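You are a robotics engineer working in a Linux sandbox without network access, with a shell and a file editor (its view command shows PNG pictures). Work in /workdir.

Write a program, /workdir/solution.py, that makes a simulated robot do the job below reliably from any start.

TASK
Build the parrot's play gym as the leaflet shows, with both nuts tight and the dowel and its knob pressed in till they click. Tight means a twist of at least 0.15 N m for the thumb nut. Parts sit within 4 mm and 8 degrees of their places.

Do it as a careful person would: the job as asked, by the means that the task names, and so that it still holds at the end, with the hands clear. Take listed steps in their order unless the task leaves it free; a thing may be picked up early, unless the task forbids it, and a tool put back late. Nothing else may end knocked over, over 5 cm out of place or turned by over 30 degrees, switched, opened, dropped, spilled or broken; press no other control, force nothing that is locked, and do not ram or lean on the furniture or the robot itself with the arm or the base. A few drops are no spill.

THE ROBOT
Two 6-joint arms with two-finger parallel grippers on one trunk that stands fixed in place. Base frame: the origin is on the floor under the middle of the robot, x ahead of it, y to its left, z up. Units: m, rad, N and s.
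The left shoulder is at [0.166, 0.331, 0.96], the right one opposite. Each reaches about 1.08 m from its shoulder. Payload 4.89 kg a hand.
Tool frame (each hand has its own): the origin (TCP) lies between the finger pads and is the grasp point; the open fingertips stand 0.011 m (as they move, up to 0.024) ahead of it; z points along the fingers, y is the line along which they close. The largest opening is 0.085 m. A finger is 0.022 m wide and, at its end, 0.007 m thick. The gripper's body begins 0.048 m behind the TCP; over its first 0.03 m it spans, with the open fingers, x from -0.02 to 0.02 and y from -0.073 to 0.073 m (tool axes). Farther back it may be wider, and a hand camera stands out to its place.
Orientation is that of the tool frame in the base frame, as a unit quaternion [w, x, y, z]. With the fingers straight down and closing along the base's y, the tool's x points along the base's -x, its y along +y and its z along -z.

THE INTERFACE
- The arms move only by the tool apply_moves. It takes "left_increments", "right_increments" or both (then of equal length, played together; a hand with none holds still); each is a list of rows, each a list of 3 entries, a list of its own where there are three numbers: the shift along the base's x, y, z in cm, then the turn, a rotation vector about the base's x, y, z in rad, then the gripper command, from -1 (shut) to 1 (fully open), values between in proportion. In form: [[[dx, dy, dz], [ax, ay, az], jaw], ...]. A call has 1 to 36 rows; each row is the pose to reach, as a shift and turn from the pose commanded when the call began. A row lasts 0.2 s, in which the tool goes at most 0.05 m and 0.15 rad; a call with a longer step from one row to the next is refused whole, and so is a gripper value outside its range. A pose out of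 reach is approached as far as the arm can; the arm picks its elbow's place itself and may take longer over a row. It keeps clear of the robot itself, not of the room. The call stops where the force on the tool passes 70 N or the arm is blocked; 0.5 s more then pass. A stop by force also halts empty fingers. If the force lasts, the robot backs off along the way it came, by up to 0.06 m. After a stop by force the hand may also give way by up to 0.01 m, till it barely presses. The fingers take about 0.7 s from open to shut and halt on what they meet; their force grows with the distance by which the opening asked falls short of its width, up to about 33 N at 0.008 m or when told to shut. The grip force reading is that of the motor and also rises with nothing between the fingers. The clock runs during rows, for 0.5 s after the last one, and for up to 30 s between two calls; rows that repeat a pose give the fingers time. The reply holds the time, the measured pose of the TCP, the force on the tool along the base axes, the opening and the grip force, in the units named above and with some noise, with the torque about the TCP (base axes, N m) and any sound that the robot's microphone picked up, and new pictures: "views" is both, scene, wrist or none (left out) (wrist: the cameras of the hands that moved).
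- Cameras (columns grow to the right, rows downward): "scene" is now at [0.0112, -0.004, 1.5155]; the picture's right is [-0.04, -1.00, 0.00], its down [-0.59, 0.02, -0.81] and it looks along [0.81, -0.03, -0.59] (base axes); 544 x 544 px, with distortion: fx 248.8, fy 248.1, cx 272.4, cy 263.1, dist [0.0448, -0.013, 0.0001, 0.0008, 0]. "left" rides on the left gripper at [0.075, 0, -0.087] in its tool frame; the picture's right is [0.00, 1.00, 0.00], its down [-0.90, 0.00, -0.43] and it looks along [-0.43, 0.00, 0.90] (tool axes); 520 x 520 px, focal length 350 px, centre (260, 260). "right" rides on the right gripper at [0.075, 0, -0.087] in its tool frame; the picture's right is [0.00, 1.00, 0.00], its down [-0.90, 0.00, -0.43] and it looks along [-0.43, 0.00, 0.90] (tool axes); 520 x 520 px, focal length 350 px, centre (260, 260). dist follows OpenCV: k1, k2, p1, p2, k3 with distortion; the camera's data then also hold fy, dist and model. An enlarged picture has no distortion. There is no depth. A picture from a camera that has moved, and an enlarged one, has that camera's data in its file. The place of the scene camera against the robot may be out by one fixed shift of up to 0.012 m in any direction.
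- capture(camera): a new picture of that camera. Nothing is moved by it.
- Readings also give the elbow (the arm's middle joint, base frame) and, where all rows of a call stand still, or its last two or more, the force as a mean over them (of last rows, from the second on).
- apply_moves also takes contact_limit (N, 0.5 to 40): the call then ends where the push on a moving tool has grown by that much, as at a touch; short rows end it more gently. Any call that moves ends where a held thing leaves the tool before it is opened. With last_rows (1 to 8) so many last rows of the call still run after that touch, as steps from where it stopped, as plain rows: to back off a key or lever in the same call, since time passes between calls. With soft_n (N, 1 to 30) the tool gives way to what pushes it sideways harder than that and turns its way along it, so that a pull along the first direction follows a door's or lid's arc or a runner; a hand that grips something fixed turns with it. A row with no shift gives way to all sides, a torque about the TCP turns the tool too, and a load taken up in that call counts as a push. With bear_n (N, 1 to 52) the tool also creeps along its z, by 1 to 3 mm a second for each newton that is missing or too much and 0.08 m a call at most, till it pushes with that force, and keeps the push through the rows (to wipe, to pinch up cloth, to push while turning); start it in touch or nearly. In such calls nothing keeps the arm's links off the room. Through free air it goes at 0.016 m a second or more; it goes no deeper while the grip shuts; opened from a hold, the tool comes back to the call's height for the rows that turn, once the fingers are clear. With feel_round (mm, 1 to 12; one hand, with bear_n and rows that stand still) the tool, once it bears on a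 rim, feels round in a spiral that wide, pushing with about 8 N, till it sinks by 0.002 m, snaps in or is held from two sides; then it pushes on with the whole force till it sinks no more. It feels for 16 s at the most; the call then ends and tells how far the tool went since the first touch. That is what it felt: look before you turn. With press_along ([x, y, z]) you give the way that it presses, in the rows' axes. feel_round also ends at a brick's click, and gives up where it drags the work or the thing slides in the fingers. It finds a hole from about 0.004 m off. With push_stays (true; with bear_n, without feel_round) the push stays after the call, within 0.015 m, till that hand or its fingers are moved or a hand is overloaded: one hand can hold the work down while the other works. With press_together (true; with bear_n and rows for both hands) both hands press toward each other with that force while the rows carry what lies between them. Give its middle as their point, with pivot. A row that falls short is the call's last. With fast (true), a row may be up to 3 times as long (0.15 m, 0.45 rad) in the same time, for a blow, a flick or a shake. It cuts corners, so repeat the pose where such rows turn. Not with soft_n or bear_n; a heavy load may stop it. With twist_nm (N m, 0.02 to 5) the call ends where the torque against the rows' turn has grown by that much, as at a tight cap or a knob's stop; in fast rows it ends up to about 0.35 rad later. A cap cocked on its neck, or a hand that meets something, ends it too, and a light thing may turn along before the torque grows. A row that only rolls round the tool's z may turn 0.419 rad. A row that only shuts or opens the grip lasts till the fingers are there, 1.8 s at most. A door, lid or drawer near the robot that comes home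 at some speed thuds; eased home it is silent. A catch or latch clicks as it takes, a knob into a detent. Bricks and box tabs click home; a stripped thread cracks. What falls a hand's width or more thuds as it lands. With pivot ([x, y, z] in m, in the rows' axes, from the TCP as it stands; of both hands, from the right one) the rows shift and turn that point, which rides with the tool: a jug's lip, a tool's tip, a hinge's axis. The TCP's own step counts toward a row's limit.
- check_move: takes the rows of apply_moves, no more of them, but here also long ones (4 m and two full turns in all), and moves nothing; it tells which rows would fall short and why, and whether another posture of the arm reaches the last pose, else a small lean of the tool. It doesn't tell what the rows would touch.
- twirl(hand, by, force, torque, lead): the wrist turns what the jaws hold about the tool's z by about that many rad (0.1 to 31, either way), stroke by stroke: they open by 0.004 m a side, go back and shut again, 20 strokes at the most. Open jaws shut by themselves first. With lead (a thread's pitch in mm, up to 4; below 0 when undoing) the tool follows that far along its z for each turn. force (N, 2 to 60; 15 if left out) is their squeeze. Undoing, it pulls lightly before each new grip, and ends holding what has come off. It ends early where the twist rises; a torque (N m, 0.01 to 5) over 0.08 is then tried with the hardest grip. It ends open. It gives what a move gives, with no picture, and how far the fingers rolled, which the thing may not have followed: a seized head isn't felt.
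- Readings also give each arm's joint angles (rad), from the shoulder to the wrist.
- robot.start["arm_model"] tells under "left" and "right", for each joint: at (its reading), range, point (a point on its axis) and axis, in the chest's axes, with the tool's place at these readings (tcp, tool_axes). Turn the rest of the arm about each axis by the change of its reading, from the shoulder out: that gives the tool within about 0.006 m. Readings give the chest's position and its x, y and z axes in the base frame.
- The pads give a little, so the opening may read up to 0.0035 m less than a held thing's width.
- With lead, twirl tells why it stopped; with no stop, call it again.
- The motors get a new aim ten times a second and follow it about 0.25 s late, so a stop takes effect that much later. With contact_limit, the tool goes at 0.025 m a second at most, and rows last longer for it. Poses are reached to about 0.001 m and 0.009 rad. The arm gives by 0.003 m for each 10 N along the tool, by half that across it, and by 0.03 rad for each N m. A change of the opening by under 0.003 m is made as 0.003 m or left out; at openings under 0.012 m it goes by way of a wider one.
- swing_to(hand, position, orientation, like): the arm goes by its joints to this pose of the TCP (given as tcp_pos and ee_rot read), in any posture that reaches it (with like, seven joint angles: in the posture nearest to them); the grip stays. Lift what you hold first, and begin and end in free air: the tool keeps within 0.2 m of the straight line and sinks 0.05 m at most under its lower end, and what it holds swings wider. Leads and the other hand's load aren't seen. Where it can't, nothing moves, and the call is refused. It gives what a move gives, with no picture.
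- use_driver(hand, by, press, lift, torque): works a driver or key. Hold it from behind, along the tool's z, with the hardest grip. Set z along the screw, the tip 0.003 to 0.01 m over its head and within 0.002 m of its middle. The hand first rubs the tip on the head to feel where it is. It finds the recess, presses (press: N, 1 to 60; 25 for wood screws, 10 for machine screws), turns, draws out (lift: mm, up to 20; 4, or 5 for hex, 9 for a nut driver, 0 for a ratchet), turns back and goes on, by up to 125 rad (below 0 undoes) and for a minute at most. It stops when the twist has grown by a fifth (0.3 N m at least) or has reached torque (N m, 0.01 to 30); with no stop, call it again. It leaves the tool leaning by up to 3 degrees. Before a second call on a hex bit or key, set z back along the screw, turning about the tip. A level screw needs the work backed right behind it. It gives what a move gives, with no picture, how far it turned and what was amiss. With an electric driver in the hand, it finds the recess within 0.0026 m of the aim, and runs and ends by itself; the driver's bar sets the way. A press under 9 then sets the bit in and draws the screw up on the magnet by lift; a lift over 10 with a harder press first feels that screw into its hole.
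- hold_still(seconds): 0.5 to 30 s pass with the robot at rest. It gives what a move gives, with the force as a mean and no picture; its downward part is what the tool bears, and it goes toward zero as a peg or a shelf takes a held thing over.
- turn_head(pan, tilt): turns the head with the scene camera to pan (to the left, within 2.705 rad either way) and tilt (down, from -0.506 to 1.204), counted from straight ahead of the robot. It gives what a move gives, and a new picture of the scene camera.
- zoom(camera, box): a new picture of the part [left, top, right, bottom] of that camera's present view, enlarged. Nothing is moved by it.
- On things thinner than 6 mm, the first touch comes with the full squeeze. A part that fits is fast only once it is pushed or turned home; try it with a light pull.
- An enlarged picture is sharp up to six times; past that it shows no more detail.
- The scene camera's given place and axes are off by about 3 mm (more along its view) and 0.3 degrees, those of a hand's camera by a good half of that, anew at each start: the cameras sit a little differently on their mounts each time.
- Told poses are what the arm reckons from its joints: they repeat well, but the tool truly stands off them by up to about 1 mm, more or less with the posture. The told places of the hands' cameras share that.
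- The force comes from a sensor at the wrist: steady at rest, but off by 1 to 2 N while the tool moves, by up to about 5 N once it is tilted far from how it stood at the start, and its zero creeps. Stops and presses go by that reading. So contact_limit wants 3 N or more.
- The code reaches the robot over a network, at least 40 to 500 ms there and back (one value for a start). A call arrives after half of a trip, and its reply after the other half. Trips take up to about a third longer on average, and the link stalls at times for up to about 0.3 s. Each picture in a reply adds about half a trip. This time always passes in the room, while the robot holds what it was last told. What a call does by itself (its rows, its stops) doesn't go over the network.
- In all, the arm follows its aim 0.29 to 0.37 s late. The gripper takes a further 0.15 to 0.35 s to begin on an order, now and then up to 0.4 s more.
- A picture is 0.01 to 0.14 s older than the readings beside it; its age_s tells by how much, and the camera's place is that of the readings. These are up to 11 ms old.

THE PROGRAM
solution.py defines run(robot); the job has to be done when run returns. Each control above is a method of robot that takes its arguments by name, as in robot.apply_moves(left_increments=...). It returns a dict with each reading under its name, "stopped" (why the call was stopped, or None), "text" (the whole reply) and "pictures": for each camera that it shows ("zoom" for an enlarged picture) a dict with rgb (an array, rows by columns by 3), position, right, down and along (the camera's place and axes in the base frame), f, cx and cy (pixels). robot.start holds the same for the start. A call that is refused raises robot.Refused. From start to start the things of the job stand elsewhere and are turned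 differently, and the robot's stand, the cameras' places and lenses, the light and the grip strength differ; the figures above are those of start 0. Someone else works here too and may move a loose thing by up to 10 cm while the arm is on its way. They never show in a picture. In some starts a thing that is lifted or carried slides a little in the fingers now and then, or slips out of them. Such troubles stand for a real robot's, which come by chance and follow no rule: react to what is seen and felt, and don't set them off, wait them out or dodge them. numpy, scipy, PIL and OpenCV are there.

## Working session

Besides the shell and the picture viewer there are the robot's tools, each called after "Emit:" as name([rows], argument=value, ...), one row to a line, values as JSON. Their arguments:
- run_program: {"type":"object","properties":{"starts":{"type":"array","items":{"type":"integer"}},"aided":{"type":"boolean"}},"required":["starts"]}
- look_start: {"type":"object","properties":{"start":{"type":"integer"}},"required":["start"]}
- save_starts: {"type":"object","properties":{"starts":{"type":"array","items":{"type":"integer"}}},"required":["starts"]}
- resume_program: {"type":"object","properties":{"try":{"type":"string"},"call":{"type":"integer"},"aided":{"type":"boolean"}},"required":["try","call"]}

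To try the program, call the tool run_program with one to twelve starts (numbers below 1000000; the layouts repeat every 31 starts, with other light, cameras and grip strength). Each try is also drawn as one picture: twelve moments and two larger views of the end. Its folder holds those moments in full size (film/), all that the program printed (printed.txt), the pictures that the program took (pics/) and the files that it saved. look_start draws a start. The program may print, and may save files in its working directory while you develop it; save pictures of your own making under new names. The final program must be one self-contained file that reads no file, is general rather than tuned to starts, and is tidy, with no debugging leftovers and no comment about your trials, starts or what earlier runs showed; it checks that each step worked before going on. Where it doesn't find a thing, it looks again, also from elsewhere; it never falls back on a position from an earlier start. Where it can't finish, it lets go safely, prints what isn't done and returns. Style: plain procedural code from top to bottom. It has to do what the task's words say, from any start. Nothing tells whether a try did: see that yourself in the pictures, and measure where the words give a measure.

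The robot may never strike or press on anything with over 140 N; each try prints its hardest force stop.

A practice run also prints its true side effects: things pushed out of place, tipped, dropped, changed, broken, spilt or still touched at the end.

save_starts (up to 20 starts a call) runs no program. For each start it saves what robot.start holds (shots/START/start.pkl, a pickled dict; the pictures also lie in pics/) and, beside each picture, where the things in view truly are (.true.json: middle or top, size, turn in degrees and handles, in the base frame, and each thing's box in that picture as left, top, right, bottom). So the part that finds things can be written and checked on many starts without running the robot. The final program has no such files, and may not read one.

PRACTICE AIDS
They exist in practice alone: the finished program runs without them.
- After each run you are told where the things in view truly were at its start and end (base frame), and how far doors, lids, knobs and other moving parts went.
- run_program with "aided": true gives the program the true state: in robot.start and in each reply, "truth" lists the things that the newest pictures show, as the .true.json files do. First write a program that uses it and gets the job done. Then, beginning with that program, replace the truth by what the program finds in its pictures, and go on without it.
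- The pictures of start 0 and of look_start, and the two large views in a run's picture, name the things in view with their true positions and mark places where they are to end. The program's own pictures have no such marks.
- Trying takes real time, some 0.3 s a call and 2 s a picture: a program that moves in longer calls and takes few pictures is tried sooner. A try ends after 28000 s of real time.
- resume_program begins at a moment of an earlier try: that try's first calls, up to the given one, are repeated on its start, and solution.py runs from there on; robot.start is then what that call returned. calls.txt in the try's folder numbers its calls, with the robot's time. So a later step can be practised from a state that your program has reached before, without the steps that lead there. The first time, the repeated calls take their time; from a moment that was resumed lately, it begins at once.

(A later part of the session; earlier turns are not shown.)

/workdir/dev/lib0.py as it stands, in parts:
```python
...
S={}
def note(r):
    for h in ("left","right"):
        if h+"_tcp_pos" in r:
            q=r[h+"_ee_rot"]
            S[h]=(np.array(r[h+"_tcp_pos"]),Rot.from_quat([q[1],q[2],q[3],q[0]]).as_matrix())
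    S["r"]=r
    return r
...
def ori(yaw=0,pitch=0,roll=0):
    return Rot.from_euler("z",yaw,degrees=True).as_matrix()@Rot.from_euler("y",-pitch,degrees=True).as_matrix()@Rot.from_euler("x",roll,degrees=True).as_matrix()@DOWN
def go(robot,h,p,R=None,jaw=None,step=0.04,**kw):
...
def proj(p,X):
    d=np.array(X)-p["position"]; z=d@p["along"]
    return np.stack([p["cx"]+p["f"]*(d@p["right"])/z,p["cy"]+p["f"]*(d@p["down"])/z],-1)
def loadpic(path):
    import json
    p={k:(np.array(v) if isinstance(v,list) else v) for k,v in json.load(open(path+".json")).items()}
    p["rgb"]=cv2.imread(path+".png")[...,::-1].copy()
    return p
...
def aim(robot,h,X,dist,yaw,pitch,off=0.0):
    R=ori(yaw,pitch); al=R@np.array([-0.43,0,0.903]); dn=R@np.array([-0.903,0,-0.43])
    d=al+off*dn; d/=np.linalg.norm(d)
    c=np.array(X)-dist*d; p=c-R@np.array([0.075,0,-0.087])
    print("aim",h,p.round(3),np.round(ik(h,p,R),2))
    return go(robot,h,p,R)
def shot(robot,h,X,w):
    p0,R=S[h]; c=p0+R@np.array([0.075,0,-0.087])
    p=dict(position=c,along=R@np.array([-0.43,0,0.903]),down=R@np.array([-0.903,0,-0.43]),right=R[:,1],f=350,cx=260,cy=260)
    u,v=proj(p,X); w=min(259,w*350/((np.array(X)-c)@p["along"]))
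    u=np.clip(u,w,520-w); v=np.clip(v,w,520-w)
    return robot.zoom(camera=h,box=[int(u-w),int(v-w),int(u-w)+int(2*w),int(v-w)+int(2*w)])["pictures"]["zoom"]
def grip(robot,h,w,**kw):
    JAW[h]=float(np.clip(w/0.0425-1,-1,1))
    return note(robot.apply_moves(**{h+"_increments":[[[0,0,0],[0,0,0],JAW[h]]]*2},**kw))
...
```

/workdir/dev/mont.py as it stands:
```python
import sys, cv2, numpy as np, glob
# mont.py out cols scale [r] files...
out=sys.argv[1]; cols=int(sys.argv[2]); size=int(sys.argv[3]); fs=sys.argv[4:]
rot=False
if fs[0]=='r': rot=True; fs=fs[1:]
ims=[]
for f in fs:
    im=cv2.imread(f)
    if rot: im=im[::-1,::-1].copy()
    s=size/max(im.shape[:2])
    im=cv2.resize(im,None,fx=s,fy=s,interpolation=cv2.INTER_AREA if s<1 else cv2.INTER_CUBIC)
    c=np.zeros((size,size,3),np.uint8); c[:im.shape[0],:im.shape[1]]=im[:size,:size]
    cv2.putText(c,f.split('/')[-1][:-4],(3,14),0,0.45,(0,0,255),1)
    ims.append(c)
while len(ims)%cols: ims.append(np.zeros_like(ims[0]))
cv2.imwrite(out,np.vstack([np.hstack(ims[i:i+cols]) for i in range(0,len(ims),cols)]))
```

Emit:
run_program(starts=[6], aided=true)

```text
start 6: the program ran to its end; ended at 134 s after 72 calls; force stops 1, the hardest at 70 N; side effects: none; picture: runs/006_start6/film.png
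truly, at the start (base frame, m): play gym base middle [0.849, 0.026, 0.752], turned -91.0 degrees; perch post middle [0.839, 0.418, 0.841], turned -85.0 degrees; perch post middle [0.914, 0.425, 0.841], turned -85.0 degrees; long perch middle [0.664, 0.057, 0.749], turned -93.0 degrees; ladder side middle [0.878, 0.365, 0.814], turned -85.0 degrees; ladder side middle [0.883, 0.312, 0.814], turned -85.0 degrees; red rung middle [0.65, 0.301, 0.749], turned -79.0 degrees; yellow rung middle [0.799, 0.524, 0.749], turned -4.0 degrees; green rung middle [0.737, 0.364, 0.749], turned 130.0 degrees; blue rung middle [0.693, 0.457, 0.749], turned 3.0 degrees; blue chew block middle [0.88, -0.326, 0.749], turned -104.0 degrees; orange chew wheel middle [0.81, -0.231, 0.748], turned -12.0 degrees; purple chew block middle [0.702, -0.3, 0.749], turned 104.0 degrees; yellow chew wheel middle [0.654, -0.205, 0.748], turned -2.0 degrees; red chew block middle [0.679, -0.137, 0.749], turned -58.0 degrees; feed cup middle [1.009, -0.093, 0.758], turned -134.0 degrees
truly, at the end (base frame, m): play gym base middle [0.849, 0.026, 0.752], turned -91.0 degrees; perch post middle [0.837, 0.417, 0.841], turned -85.0 degrees; perch post middle [0.913, 0.423, 0.841], turned -85.0 degrees; long perch middle [0.664, 0.057, 0.749], turned -93.0 degrees; ladder side middle [0.878, 0.365, 0.814], turned -85.0 degrees; ladder side middle [0.883, 0.31, 0.814], turned -85.0 degrees; red rung middle [0.65, 0.301, 0.749], turned -79.0 degrees; yellow rung middle [0.799, 0.524, 0.749], turned -4.0 degrees; green rung middle [0.737, 0.364, 0.749], turned 130.0 degrees; blue rung middle [0.693, 0.457, 0.749], turned 3.0 degrees; yellow chew wheel middle [0.654, -0.205, 0.748], turned -2.0 degrees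; red chew block middle [0.679, -0.137, 0.749], turned -58.0 degrees; feed cup middle [1.009, -0.093, 0.758], turned -134.0 degrees; feed cup middle [1.009, -0.22, 0.758], turned 21.0 degrees; thumb nut middle [0.9, -0.216, 0.748], turned -80.0 degrees; toy dowel middle [0.887, 0.269, 0.814], turned -87.0 degrees
-0.4, 0.8, 0.2] T [-0.11, -0.03, 0.0] o 0.0503 0.0 None
post left 48.0 [0.8391, 0.4177, 0.9054] F [-0.1, 0.9, 0.2] T [-0.09, 0.01, 0.0] o 0.0219 34.6 None
post left 50.8 [0.8393, 0.418, 0.9449] F [0.2, 0.7, -1.0] T [-0.09, 0.02, -0.01] o 0.0219 34.5 None
post left 66.2 [0.8379, 0.4176, 0.9056] F [1.9, 0.1, 2.6] T [0.01, -0.12, 0.04] o 0.0219 34.8 None
ladder left 77.8 [0.9018, 0.3134, 0.8582] F [-0.6, 2.2, 37.8] T [-1.96, 0.53, -0.07] o 0.0411 5.9 None
ladder left 79.7 [0.9023, 0.3136, 0.8587] F [-0.8, -0.2, 0.5] T [0.01, -0.12, 0.06] o 0.0376 0.3 stopped in row 1 (left hand): the force on the tool passed its limit at 70 N (the readings are from after the stop); the commanded pose is now the measured one
ladder left 81.7 [0.9002, 0.3146, 0.874] F [0.4, 2.2, -0.3] T [-0.06, 0.03, -0.07] o 0.0124 34.9 None
STOPPED stopped in row 1 (left hand): the force on the tool changed by as much as was asked; the commanded pose now lies on the row's line, as far along as the tool got
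ladder left 96.8 [0.8997, 0.3142, 0.8764] F [0.9, 0.4, 0.4] T [-0.02, -0.03, 0.02] o 0.0121 34.6 stopped in row 1 (left hand): the force on the tool changed by as much as was asked; the commanded pose now lies on the row's line, as far along as the tool got
dowel left 108.4 [0.8876, 0.2725, 0.8745] F [-5.6, 5.5, 25.8] T [0.7, 0.24, 0.11] o 0.0381 6.9 None
dowel left 110.8 [0.8881, 0.2696, 0.8656] F [0.4, 0.6, 11.1] T [-0.04, -0.05, 0.0] o 0.01 34.4 None
dowel left 113.4 [0.8868, 0.2704, 0.8931] F [-0.3, 0.7, -0.5] T [-0.09, -0.07, -0.02] o 0.01 35.2 None
dowel left 129.0 [0.8866, 0.2691, 0.8652] F [-1.2, 1.0, 8.6] T [-0.08, 0.12, -0.01] o 0.01 34.6 None
time_s: 133.6
left_tcp_pos: [0.8874, 0.2702, 1.0551]
left_ee_rot: [0.134, -0.044, 0.99, 0.007]
left_wrist_force: [0.0, 0.1, -0.4]
left_wrist_torque: [-0.01, -0.03, 0.02]
left_opening: 0.0355
left_grip_force: 0.1
left_joint angles: [0.028, 0.717, 0.0, 0.899, 1.883, 1.604, 0.112]
left_elbow: [0.339, 0.4049, 1.2802]
right_tcp_pos: [0.5395, 0.0287, 1.0849]
right_ee_rot: [0.426, -0.34, 0.82, 0.174]
right_wrist_force: [-0.8, 0.5, -2.7]
right_wrist_torque: [0.11, -0.4, -0.08]
right_opening: 0.0852
right_grip_force: 0.1
right_joint angles: [0.443, 0.155, 0.0, 2.059, 3.143, 1.297, -0.204]
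right_elbow: [0.1169, -0.385, 1.38]
left joints allow a turn about the tool's z of: [3.142, -2.793]
chest position: [0.0, -0.0, 0.96]
chest axes: [[1.0, 0.0, 0.0], [0.0, 1.0, 0.0], [0.0, 0.0, 1.0]]
head pan, tilt: [0.084, 0.794]
stops so far: 1, the hardest at 70 N
```

```bash
cd /workdir; grep "^{" runs/006_start6/printed.txt | grep -E "nut|dowel|knob|cup"; ls runs/006_start6/pics/*.png | xargs -n1 basename | tr '\n' ' '; python3 dev/mont.py dev/a.png 3 520 r $(ls runs/006_start6/pics/*zoom.png | head -6); python3 dev/mont.py dev/b.png 3 520 r $(ls runs/006_start6/pics/*zoom.png | tail -9)
```

```text
{'name': 'feed cup', 'centre': [1.009, -0.093, 0.758], 'size': [0.05, 0.05, 0.036], 'yaw': -134.0, 'tilt': 0, 'foot_top_z': [0.74, 0.776]}
000_left.png 000_right.png 000_scene.png 005_right.png 007_right.png 010_right.png 014_left.png 015_zoom.png 016_zoom.png 017_zoom.png 018_zoom.png 022_left.png 023_zoom.png 027_right.png 028_zoom.png 035_zoom.png 042_zoom.png 043_zoom.png 044_left.png 056_zoom.png 062_zoom.png 063_zoom.png 064_left.png 077_zoom.png 083_zoom.png 084_zoom.png 085_left.png 
```

View /workdir/dev/a.png

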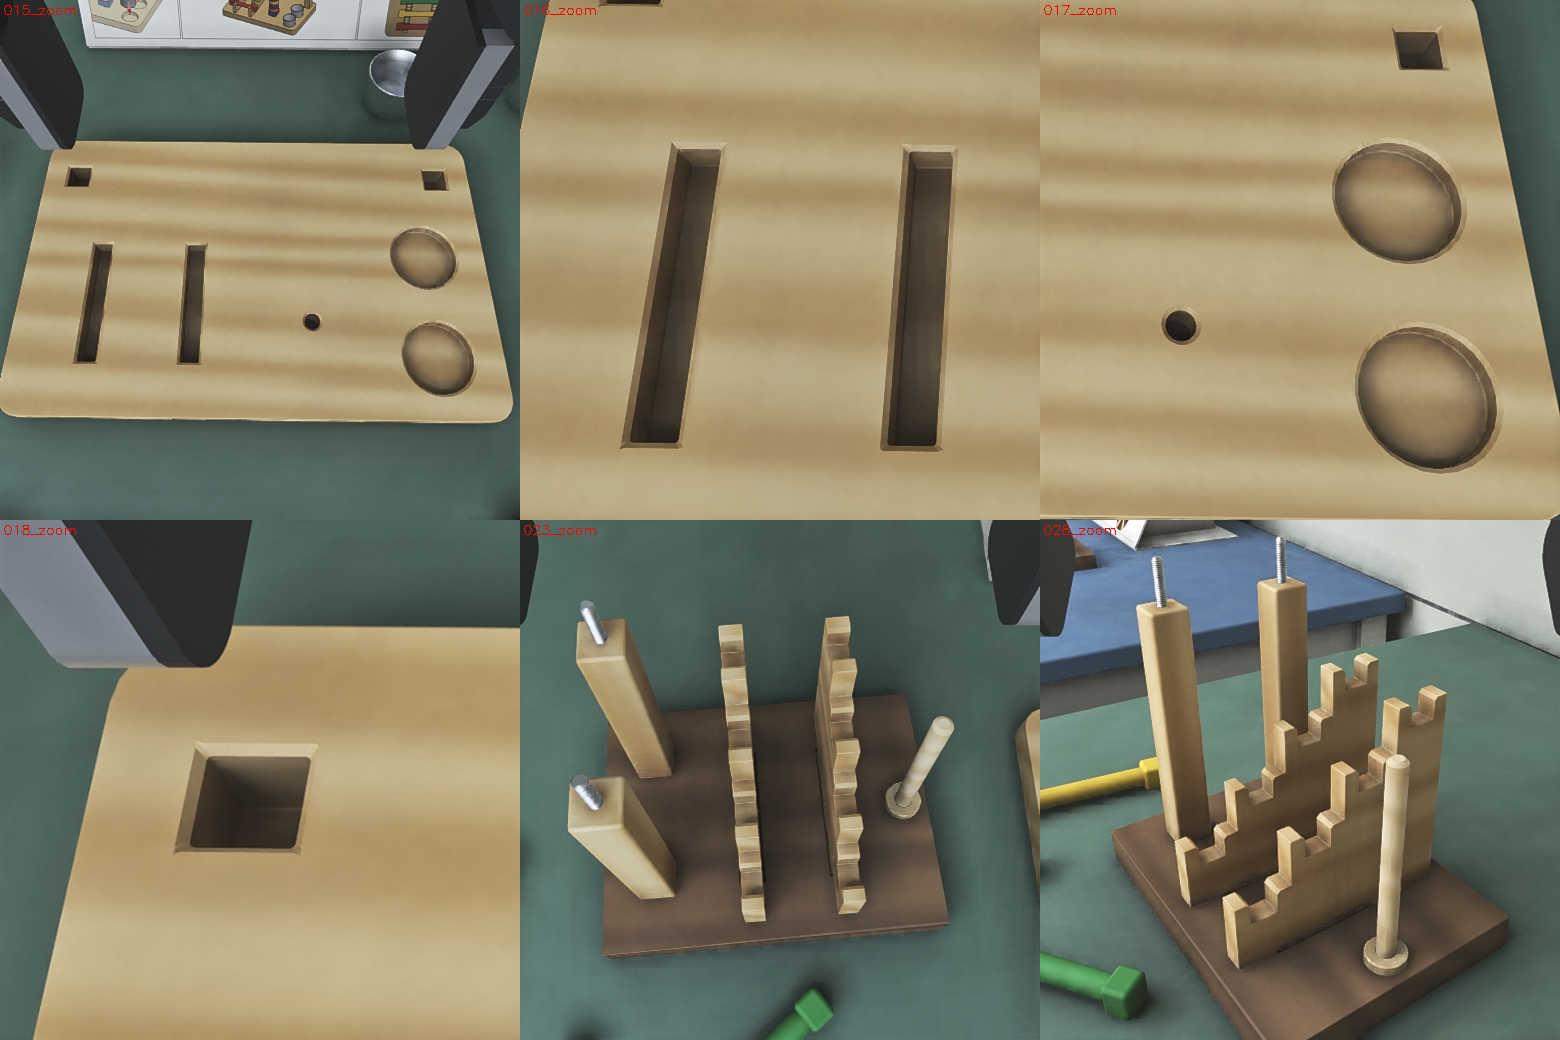

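View /workdir/dev/b.png

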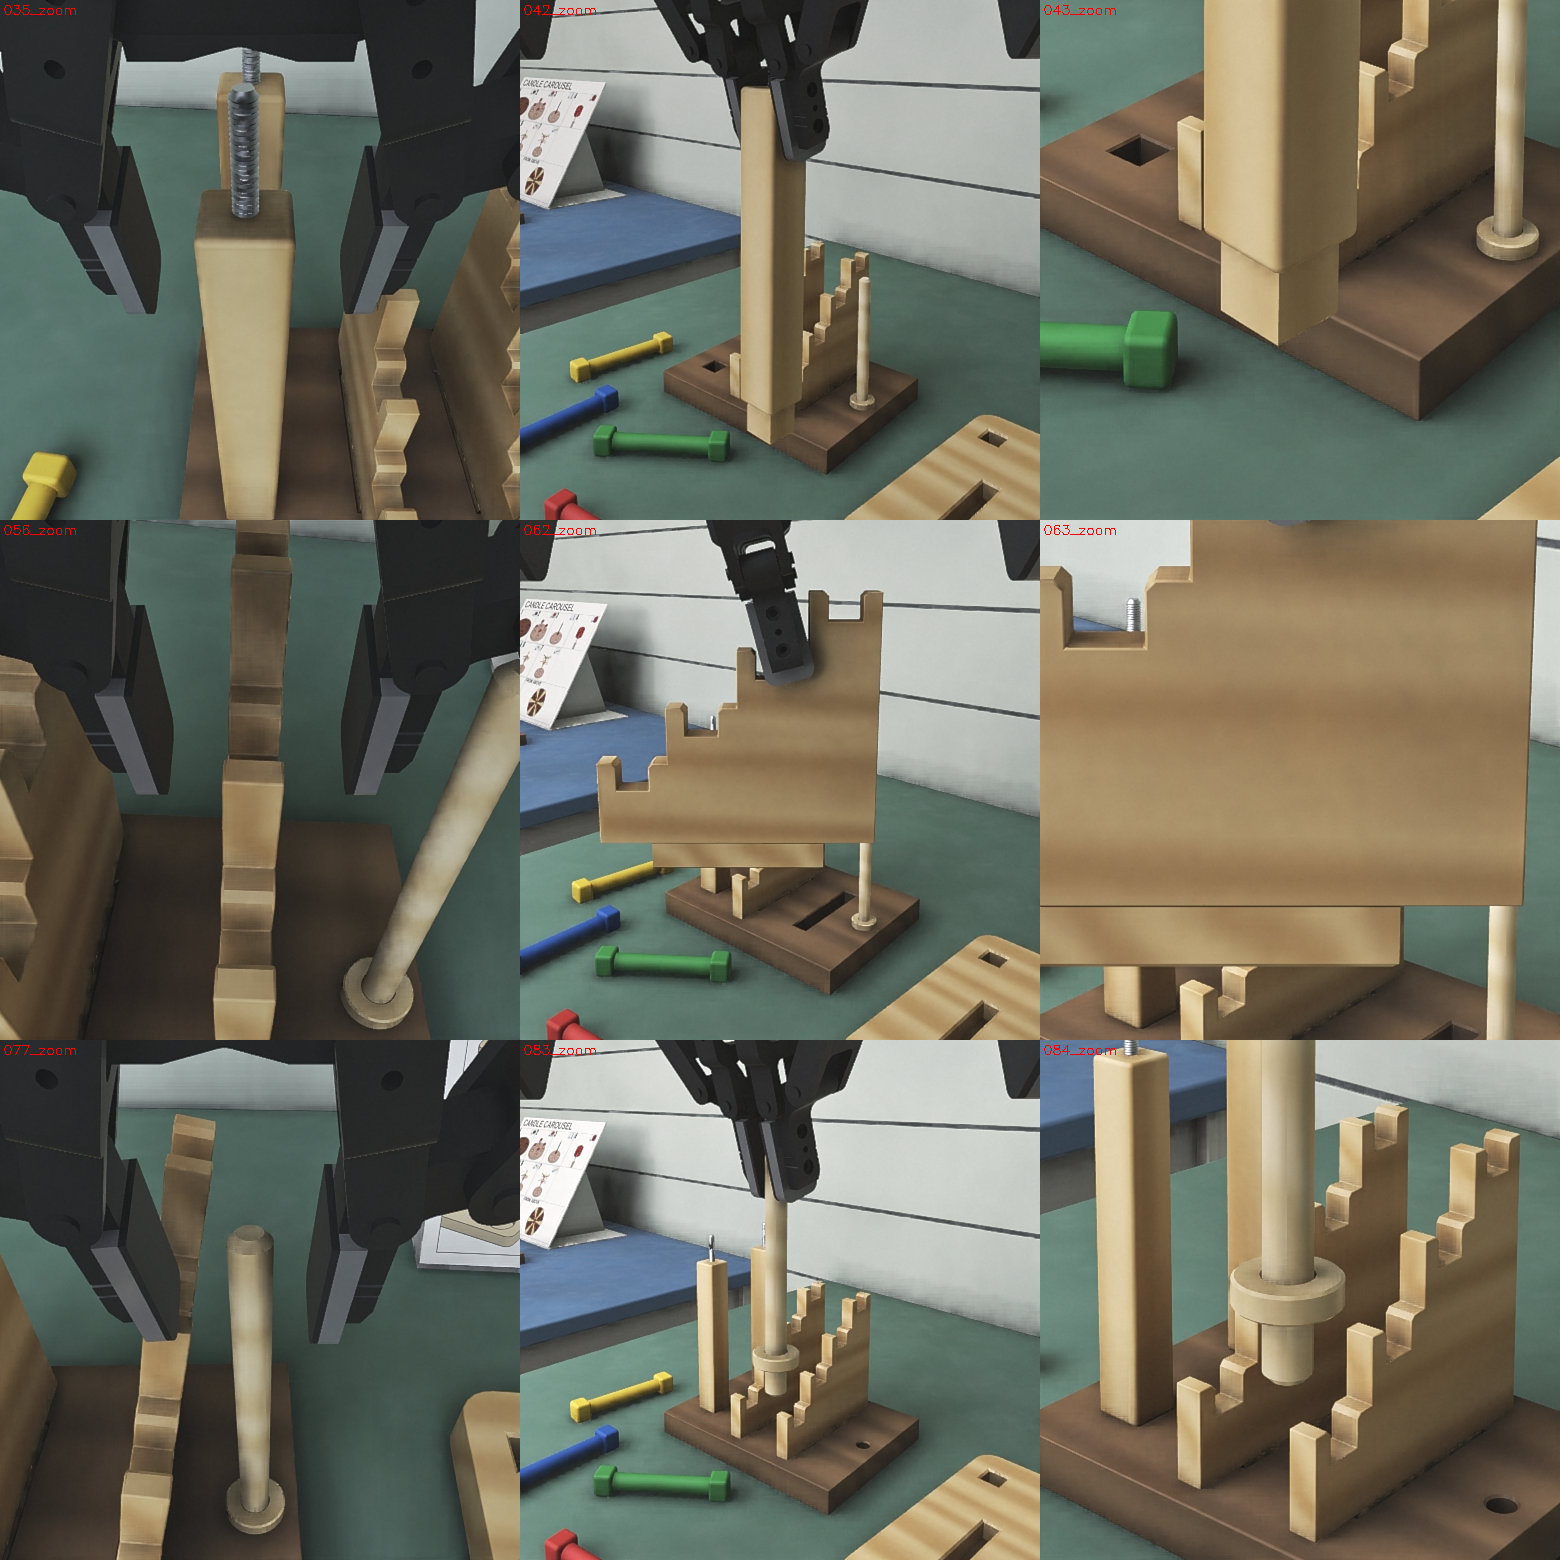

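```bash
cd /workdir; cat >> dev/lib0.py <<'EOF'
def rectify(p,o,ex,ey,xr,yr,res,grid=0.01):
    xs=np.arange(xr[0],xr[1],res); ys=np.arange(yr[1],yr[0],-res)
    X=np.array(o)+xs[None,:,None]*np.array(ex)+ys[:,None,None]*np.array(ey)
    uv=proj(p,X).astype(np.float32)
    im=cv2.remap(p["rgb"],uv[...,0],uv[...,1],cv2.INTER_CUBIC)[...,::-1].copy()
    if grid:
        g=im.copy()
        for x in np.arange(np.ceil(xr[0]/grid),xr[1]/grid)*grid:
            u=int(round((x-xr[0])/res)); cv2.line(g,(u,0),(u,len(ys)),(255,0,0),1); cv2.putText(im,"%d"%round(x*1000),(u+1,10),0,0.35,(0,0,255),1)
        for y in np.arange(np.ceil(yr[0]/grid),yr[1]/grid)*grid:
            v=int(round((yr[1]-y)/res)); cv2.line(g,(0,v),(len(xs),v),(255,0,0),1); cv2.putText(im,"%d"%round(y*1000),(0,v-1),0,0.35,(0,0,255),1)
        im=cv2.addWeighted(im,0.75,g,0.25,0)
    return im
EOF
cat > dev/g1.py <<'EOF'
import sys; sys.path.insert(0,'dev')
from lib0 import *
d='runs/006_start6/pics/'
a=np.radians(-91); ex=[np.cos(a),np.sin(a),0]; ey=[-np.sin(a),np.cos(a),0]
A=rectify(loadpic(d+'015_zoom'),[0.849,0.026,0.765],ex,ey,(-0.175,0.175),(-0.11,0.11),0.00033)
a=np.radians(-85-50); ex=np.array([np.cos(a),np.sin(a),0]); ey=np.array([-np.sin(a),np.cos(a),0])
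B=rectify(loadpic(d+'062_zoom'),np.array([0.66,0.15,1.05-0.11])+0.006*ex-0.019*ey,ey,[0,0,1],(-0.08,0.08),(-0.015,0.15),0.00025)
h=min(len(A),len(B))
cv2.imwrite('dev/a.png',np.hstack([A[:h],B[:h]]))
EOF
python3 dev/g1.py
```

```text
(no output)
```

View /workdir/dev/a.png

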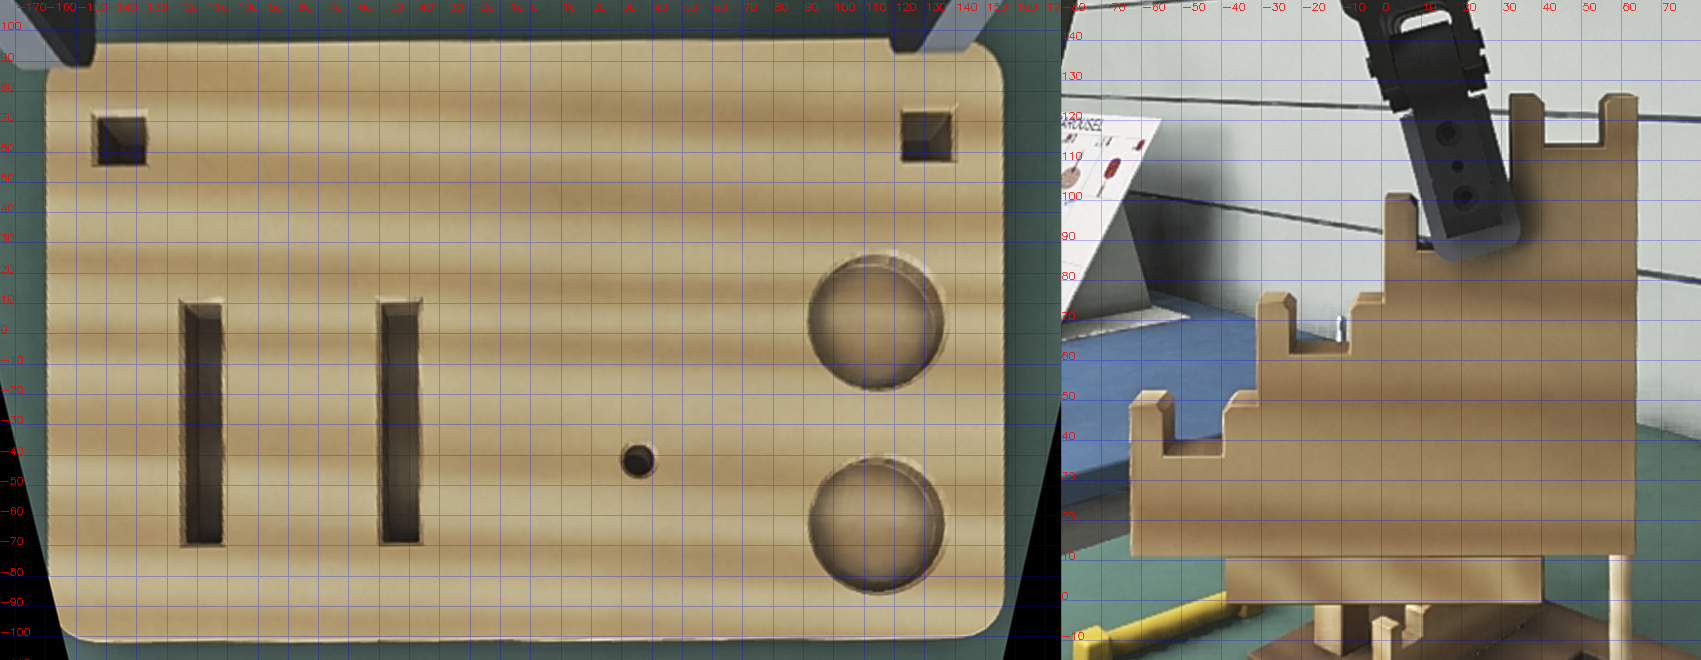

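```bash
cd /workdir; cat dev/lib0.py > solution.py; cat >> solution.py <<'EOF'
import pickle
def run(robot):
    note(robot.start)
    D=[]
    def snap(h,tag,X,w):
        p=shot(robot,h,X,w); D.append((tag,h,p,S[h],S["r"][h+"_opening"]))
    for h,s in (("left",1),("right",-1)):
        go(robot,h,S[h][0]*[1,1,0]+[0,0,1.1])
    go(robot,"left",[0.6,0.5,1.1],ori(0,0))
    h="right"
    for tag,X,w in (("cup",[0.818,-0.195,0.758],0.04),("nut",[0.693,-0.14,0.748],0.022),("knob",[0.899,-0.419,0.753],0.025),("blue",[0.796,-0.262,0.749],0.032),("orange",[0.647,-0.276,0.748],0.03),("purple",[0.77,-0.358,0.749],0.032),("perch",[0.708,-0.09,0.749],0.04)):
        for yaw,pitch in ((10,-5),(60,35),(-40,35)):
            aim(robot,h,X,0.26,yaw,pitch,-0.1); snap(h,tag,X,w)
    X=[0.847,0.06,0.765]
    for yaw,pitch in ((20,10),(60,20),(100,0),(170,-20)):
        aim(robot,h,np.array(X)+[-0.03,-0.03,0],0.33,yaw,pitch,-0.15); snap(h,"base",X,0.2)
    go(robot,h,[0.6,-0.3,1.1],ori(0,0))
    h="left"
    for yaw,pitch in ((-20,10),(-60,20),(-100,0),(-170,-20),(10,25)):
        aim(robot,h,np.array(X)+[-0.03,0.03,0],0.36,yaw,pitch,-0.15); snap(h,"base",X,0.2)
    go(robot,h,[0.78,0.06,0.86],ori(0,0))
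    for o in (0.085,0.06,0.04,0.02,0.0):
        grip(robot,h,o); D.append(("fingers",h,robot.capture(camera=h)["pictures"][h],S[h],S["r"][h+"_opening"]))
    grip(robot,h,0.085)
    go(robot,h,[0.7,0.2,1.0],ori(0,0))
    for tag,X,w in (("rung",[0.717,0.32,0.749],0.07),):
        for yaw,pitch in ((10,-5),(30,35),(-40,35)):
            aim(robot,h,X,0.26,yaw,pitch,-0.1); snap(h,tag,X,w)
    go(robot,h,[0.72,0.36,1.05],ori(0,0))
    X=[0.885,0.365,0.83]
    for yaw,pitch in ((0,5),(-50,30),(50,35),(0,45)):
        aim(robot,h,X,0.36,yaw,pitch,-0.1); snap(h,"rack",X,0.14)
    X=np.array([0.66,0.15,0.98])
    go(robot,h,X,ori(45,0)); aim(robot,"right",X+[0,0,0.05],0.36,45,64,-0.15)
    for o in (0.085,0.04,0.015):
        grip(robot,h,o); p=shot(robot,"right",X+[0,0,0.06],0.11); D.append(("gripper","right",p,S["left"],S["r"]["left_opening"]))
    go(robot,h,X,ori(-45,0)); p=shot(robot,"right",X+[0,0,0.06],0.13); D.append(("gripper","right",p,S["left"],S["r"]["left_opening"]))
    pickle.dump(D,open("geo1.pkl","wb"))
    import os; print(os.getcwd(), os.listdir("."), os.path.exists("/workdir/dev"))
EOF
```

```text
(no output)
```

Emit:
run_program(starts=[1])

```text
start 1: the program ran to its end; ended at 155 s after 102 calls; force stops 0; side effects: none; picture: runs/007_start1/film.png
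truly, at the start (base frame, m): play gym base middle [0.847, 0.06, 0.752], turned -89.0 degrees; perch post middle [0.847, 0.433, 0.841], turned -89.0 degrees; perch post middle [0.922, 0.434, 0.841], turned -89.0 degrees; long perch middle [0.694, 0.045, 0.749], turned -84.0 degrees; ladder side middle [0.883, 0.378, 0.814], turned -89.0 degrees; ladder side middle [0.884, 0.324, 0.814], turned -89.0 degrees; red rung middle [0.717, 0.32, 0.749], turned 82.0 degrees; yellow rung middle [1.001, 0.221, 0.749], turned -78.0 degrees; green rung middle [0.855, 0.504, 0.749], turned 3.0 degrees; blue rung middle [0.677, 0.494, 0.749], turned 96.0 degrees; blue chew block middle [0.796, -0.262, 0.749], turned 8.0 degrees; orange chew wheel middle [0.647, -0.276, 0.748], turned 28.0 degrees; purple chew block middle [0.77, -0.358, 0.749], turned 63.0 degrees; yellow chew wheel middle [0.939, -0.337, 0.748], turned -140.0 degrees; red chew block middle [1.035, -0.285, 0.749], turned -12.0 degrees; feed cup middle [0.818, -0.195, 0.758], turned 157.0 degrees
truly, at the end (base frame, m): play gym base middle [0.847, 0.06, 0.752], turned -89.0 degrees; perch post middle [0.847, 0.433, 0.841], turned -89.0 degrees; perch post middle [0.922, 0.434, 0.841], turned -89.0 degrees; long perch middle [0.694, 0.045, 0.749], turned -84.0 degrees; ladder side middle [0.883, 0.378, 0.814], turned -89.0 degrees; ladder side middle [0.884, 0.324, 0.814], turned -89.0 degrees; red rung middle [0.717, 0.32, 0.749], turned 82.0 degrees; yellow rung middle [1.001, 0.221, 0.749], turned -78.0 degrees; green rung middle [0.855, 0.504, 0.749], turned 3.0 degrees; blue rung middle [0.677, 0.494, 0.749], turned 96.0 degrees; orange chew wheel middle [0.647, -0.276, 0.748], turned 28.0 degrees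; feed cup middle [0.728, -0.256, 0.758], turned 85.0 degrees; thumb nut middle [0.631, -0.022, 0.748], turned -168.0 degrees; thumb nut middle [0.693, -0.14, 0.748], turned 95.0 degrees; toy dowel middle [0.885, 0.282, 0.813], turned -89.0 degrees; parts board middle [0.884, 0.366, 0.751], turned -89.0 degrees
aim right [ 0.819 -0.195  0.916] [ 0.73  1.   -0.05]
aim right [ 0.768 -0.282  0.88 ] [ 0.54  0.84 -1.16]
aim right [ 0.741 -0.13   0.88 ] [0.59 0.86 1.  ]
aim right [ 0.694 -0.14   0.906] [0.63 1.   0.05]
aim right [ 0.643 -0.227  0.87 ] [ 0.41  0.85 -1.09]
aim right [ 0.616 -0.075  0.87 ] [0.52 0.84 1.19]
aim right [ 0.9   -0.419  0.911] [ 0.78  1.   -0.32]
aim right [ 0.849 -0.506  0.875] [ 0.65  0.82 -1.49]
aim right [ 0.822 -0.354  0.875] [0.58 0.92 0.63]
aim right [ 0.797 -0.262  0.907] [ 0.69  1.   -0.14]
aim right [ 0.746 -0.349  0.871] [ 0.51  0.83 -1.3 ]
aim right [ 0.719 -0.197  0.871] [0.53 0.88 0.91]
aim right [ 0.648 -0.276  0.906] [ 0.55  1.   -0.15]
aim right [ 0.597 -0.363  0.87 ] [ 0.37  0.82 -1.45]
aim right [ 0.57  -0.211  0.87 ] [0.4  0.87 0.98]
aim right [ 0.771 -0.358  0.907] [ 0.65  1.   -0.27]
aim right [ 0.72  -0.445  0.871] [ 0.5   0.82 -1.5 ]
aim right [ 0.693 -0.293  0.871] [0.47 0.9  0.75]
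aim right [ 0.709 -0.09   0.907] [0.67 1.   0.11]
aim right [ 0.658 -0.177  0.871] [ 0.44  0.86 -0.98]
aim right [ 0.631 -0.025  0.871] [0.57 0.83 1.25]
aim right [0.76  0.009 0.987] [0.71 1.   0.04]
aim right [ 0.768 -0.055  0.973] [ 0.66  0.97 -0.79]
aim right [0.821 0.009 0.994] [ 0.81  1.   -1.39]
aim right [0.76  0.04  0.987] [ 0.71  0.98 -2.51]
aim left [0.747 0.115 1.013] [0.66 1.   0.12]
aim left [0.759 0.191 0.997] [0.62 0.96 0.98]
aim left [0.822 0.119 1.022] [0.77 1.   1.53]
aim left [0.758 0.08  1.017] [0.65 0.99 2.66]
aim left [0.683 0.066 0.986] [ 0.57  0.97 -0.54]
aim left [0.718 0.32  0.907] [ 0.61  1.   -0.12]
aim left [0.63  0.27  0.871] [ 0.4   0.93 -0.61]
aim left [0.64  0.385 0.871] [0.37 0.86 1.01]
aim left [0.817 0.365 1.077] [0.72 1.   0.11]
aim left [0.778 0.492 1.025] [0.61 0.87 1.29]
aim left [0.768 0.225 1.01 ] [ 0.62  0.85 -1.05]
aim left [0.674 0.365 0.975] [0.37 0.99 0.13]
aim right [ 0.487 -0.023  1.116] [ 0.34  0.93 -0.2 ]
/workdir/runs/007_start1 ['.link', 'solution.py', 'geo1.pkl', 'printed.txt', 'pics'] True
```

```bash
cd /workdir; cat > dev/g2.py <<'EOF'
import sys; sys.path.insert(0,'dev')
from lib0 import *
import pickle
D=pickle.load(open('runs/007_start1/geo1.pkl','rb'))
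ims=[cv2.resize(d[2]['rgb'][::-1,::-1,::-1],(260,260),interpolation=cv2.INTER_AREA) for d in D if d[0] in ("cup","nut","knob","blue","orange","purple","perch","rung")]
cv2.imwrite('dev/a.png',np.vstack([np.hstack(ims[i:i+6]) for i in range(0,24,6)]))
G=[d for d in D if d[0]=="gripper"]
ims=[]
for k,(t,h,p,(P,R),o) in enumerate(G):
    ex=R[:,1] if k<3 else R[:,0]
    if k==1: continue
    im=rectify(p,P,ex,-R[:,2],(-0.09,0.09) if k<3 else (-0.06,0.12),(-0.03,0.16),0.00036)
    im=(255*(im/255.)**0.6).astype(np.uint8)
    ims.append(im)
cv2.imwrite('dev/b.png',np.hstack([i[:,:500] for i in ims]))
EOF
python3 dev/g2.py
```

```text
(no output)
```

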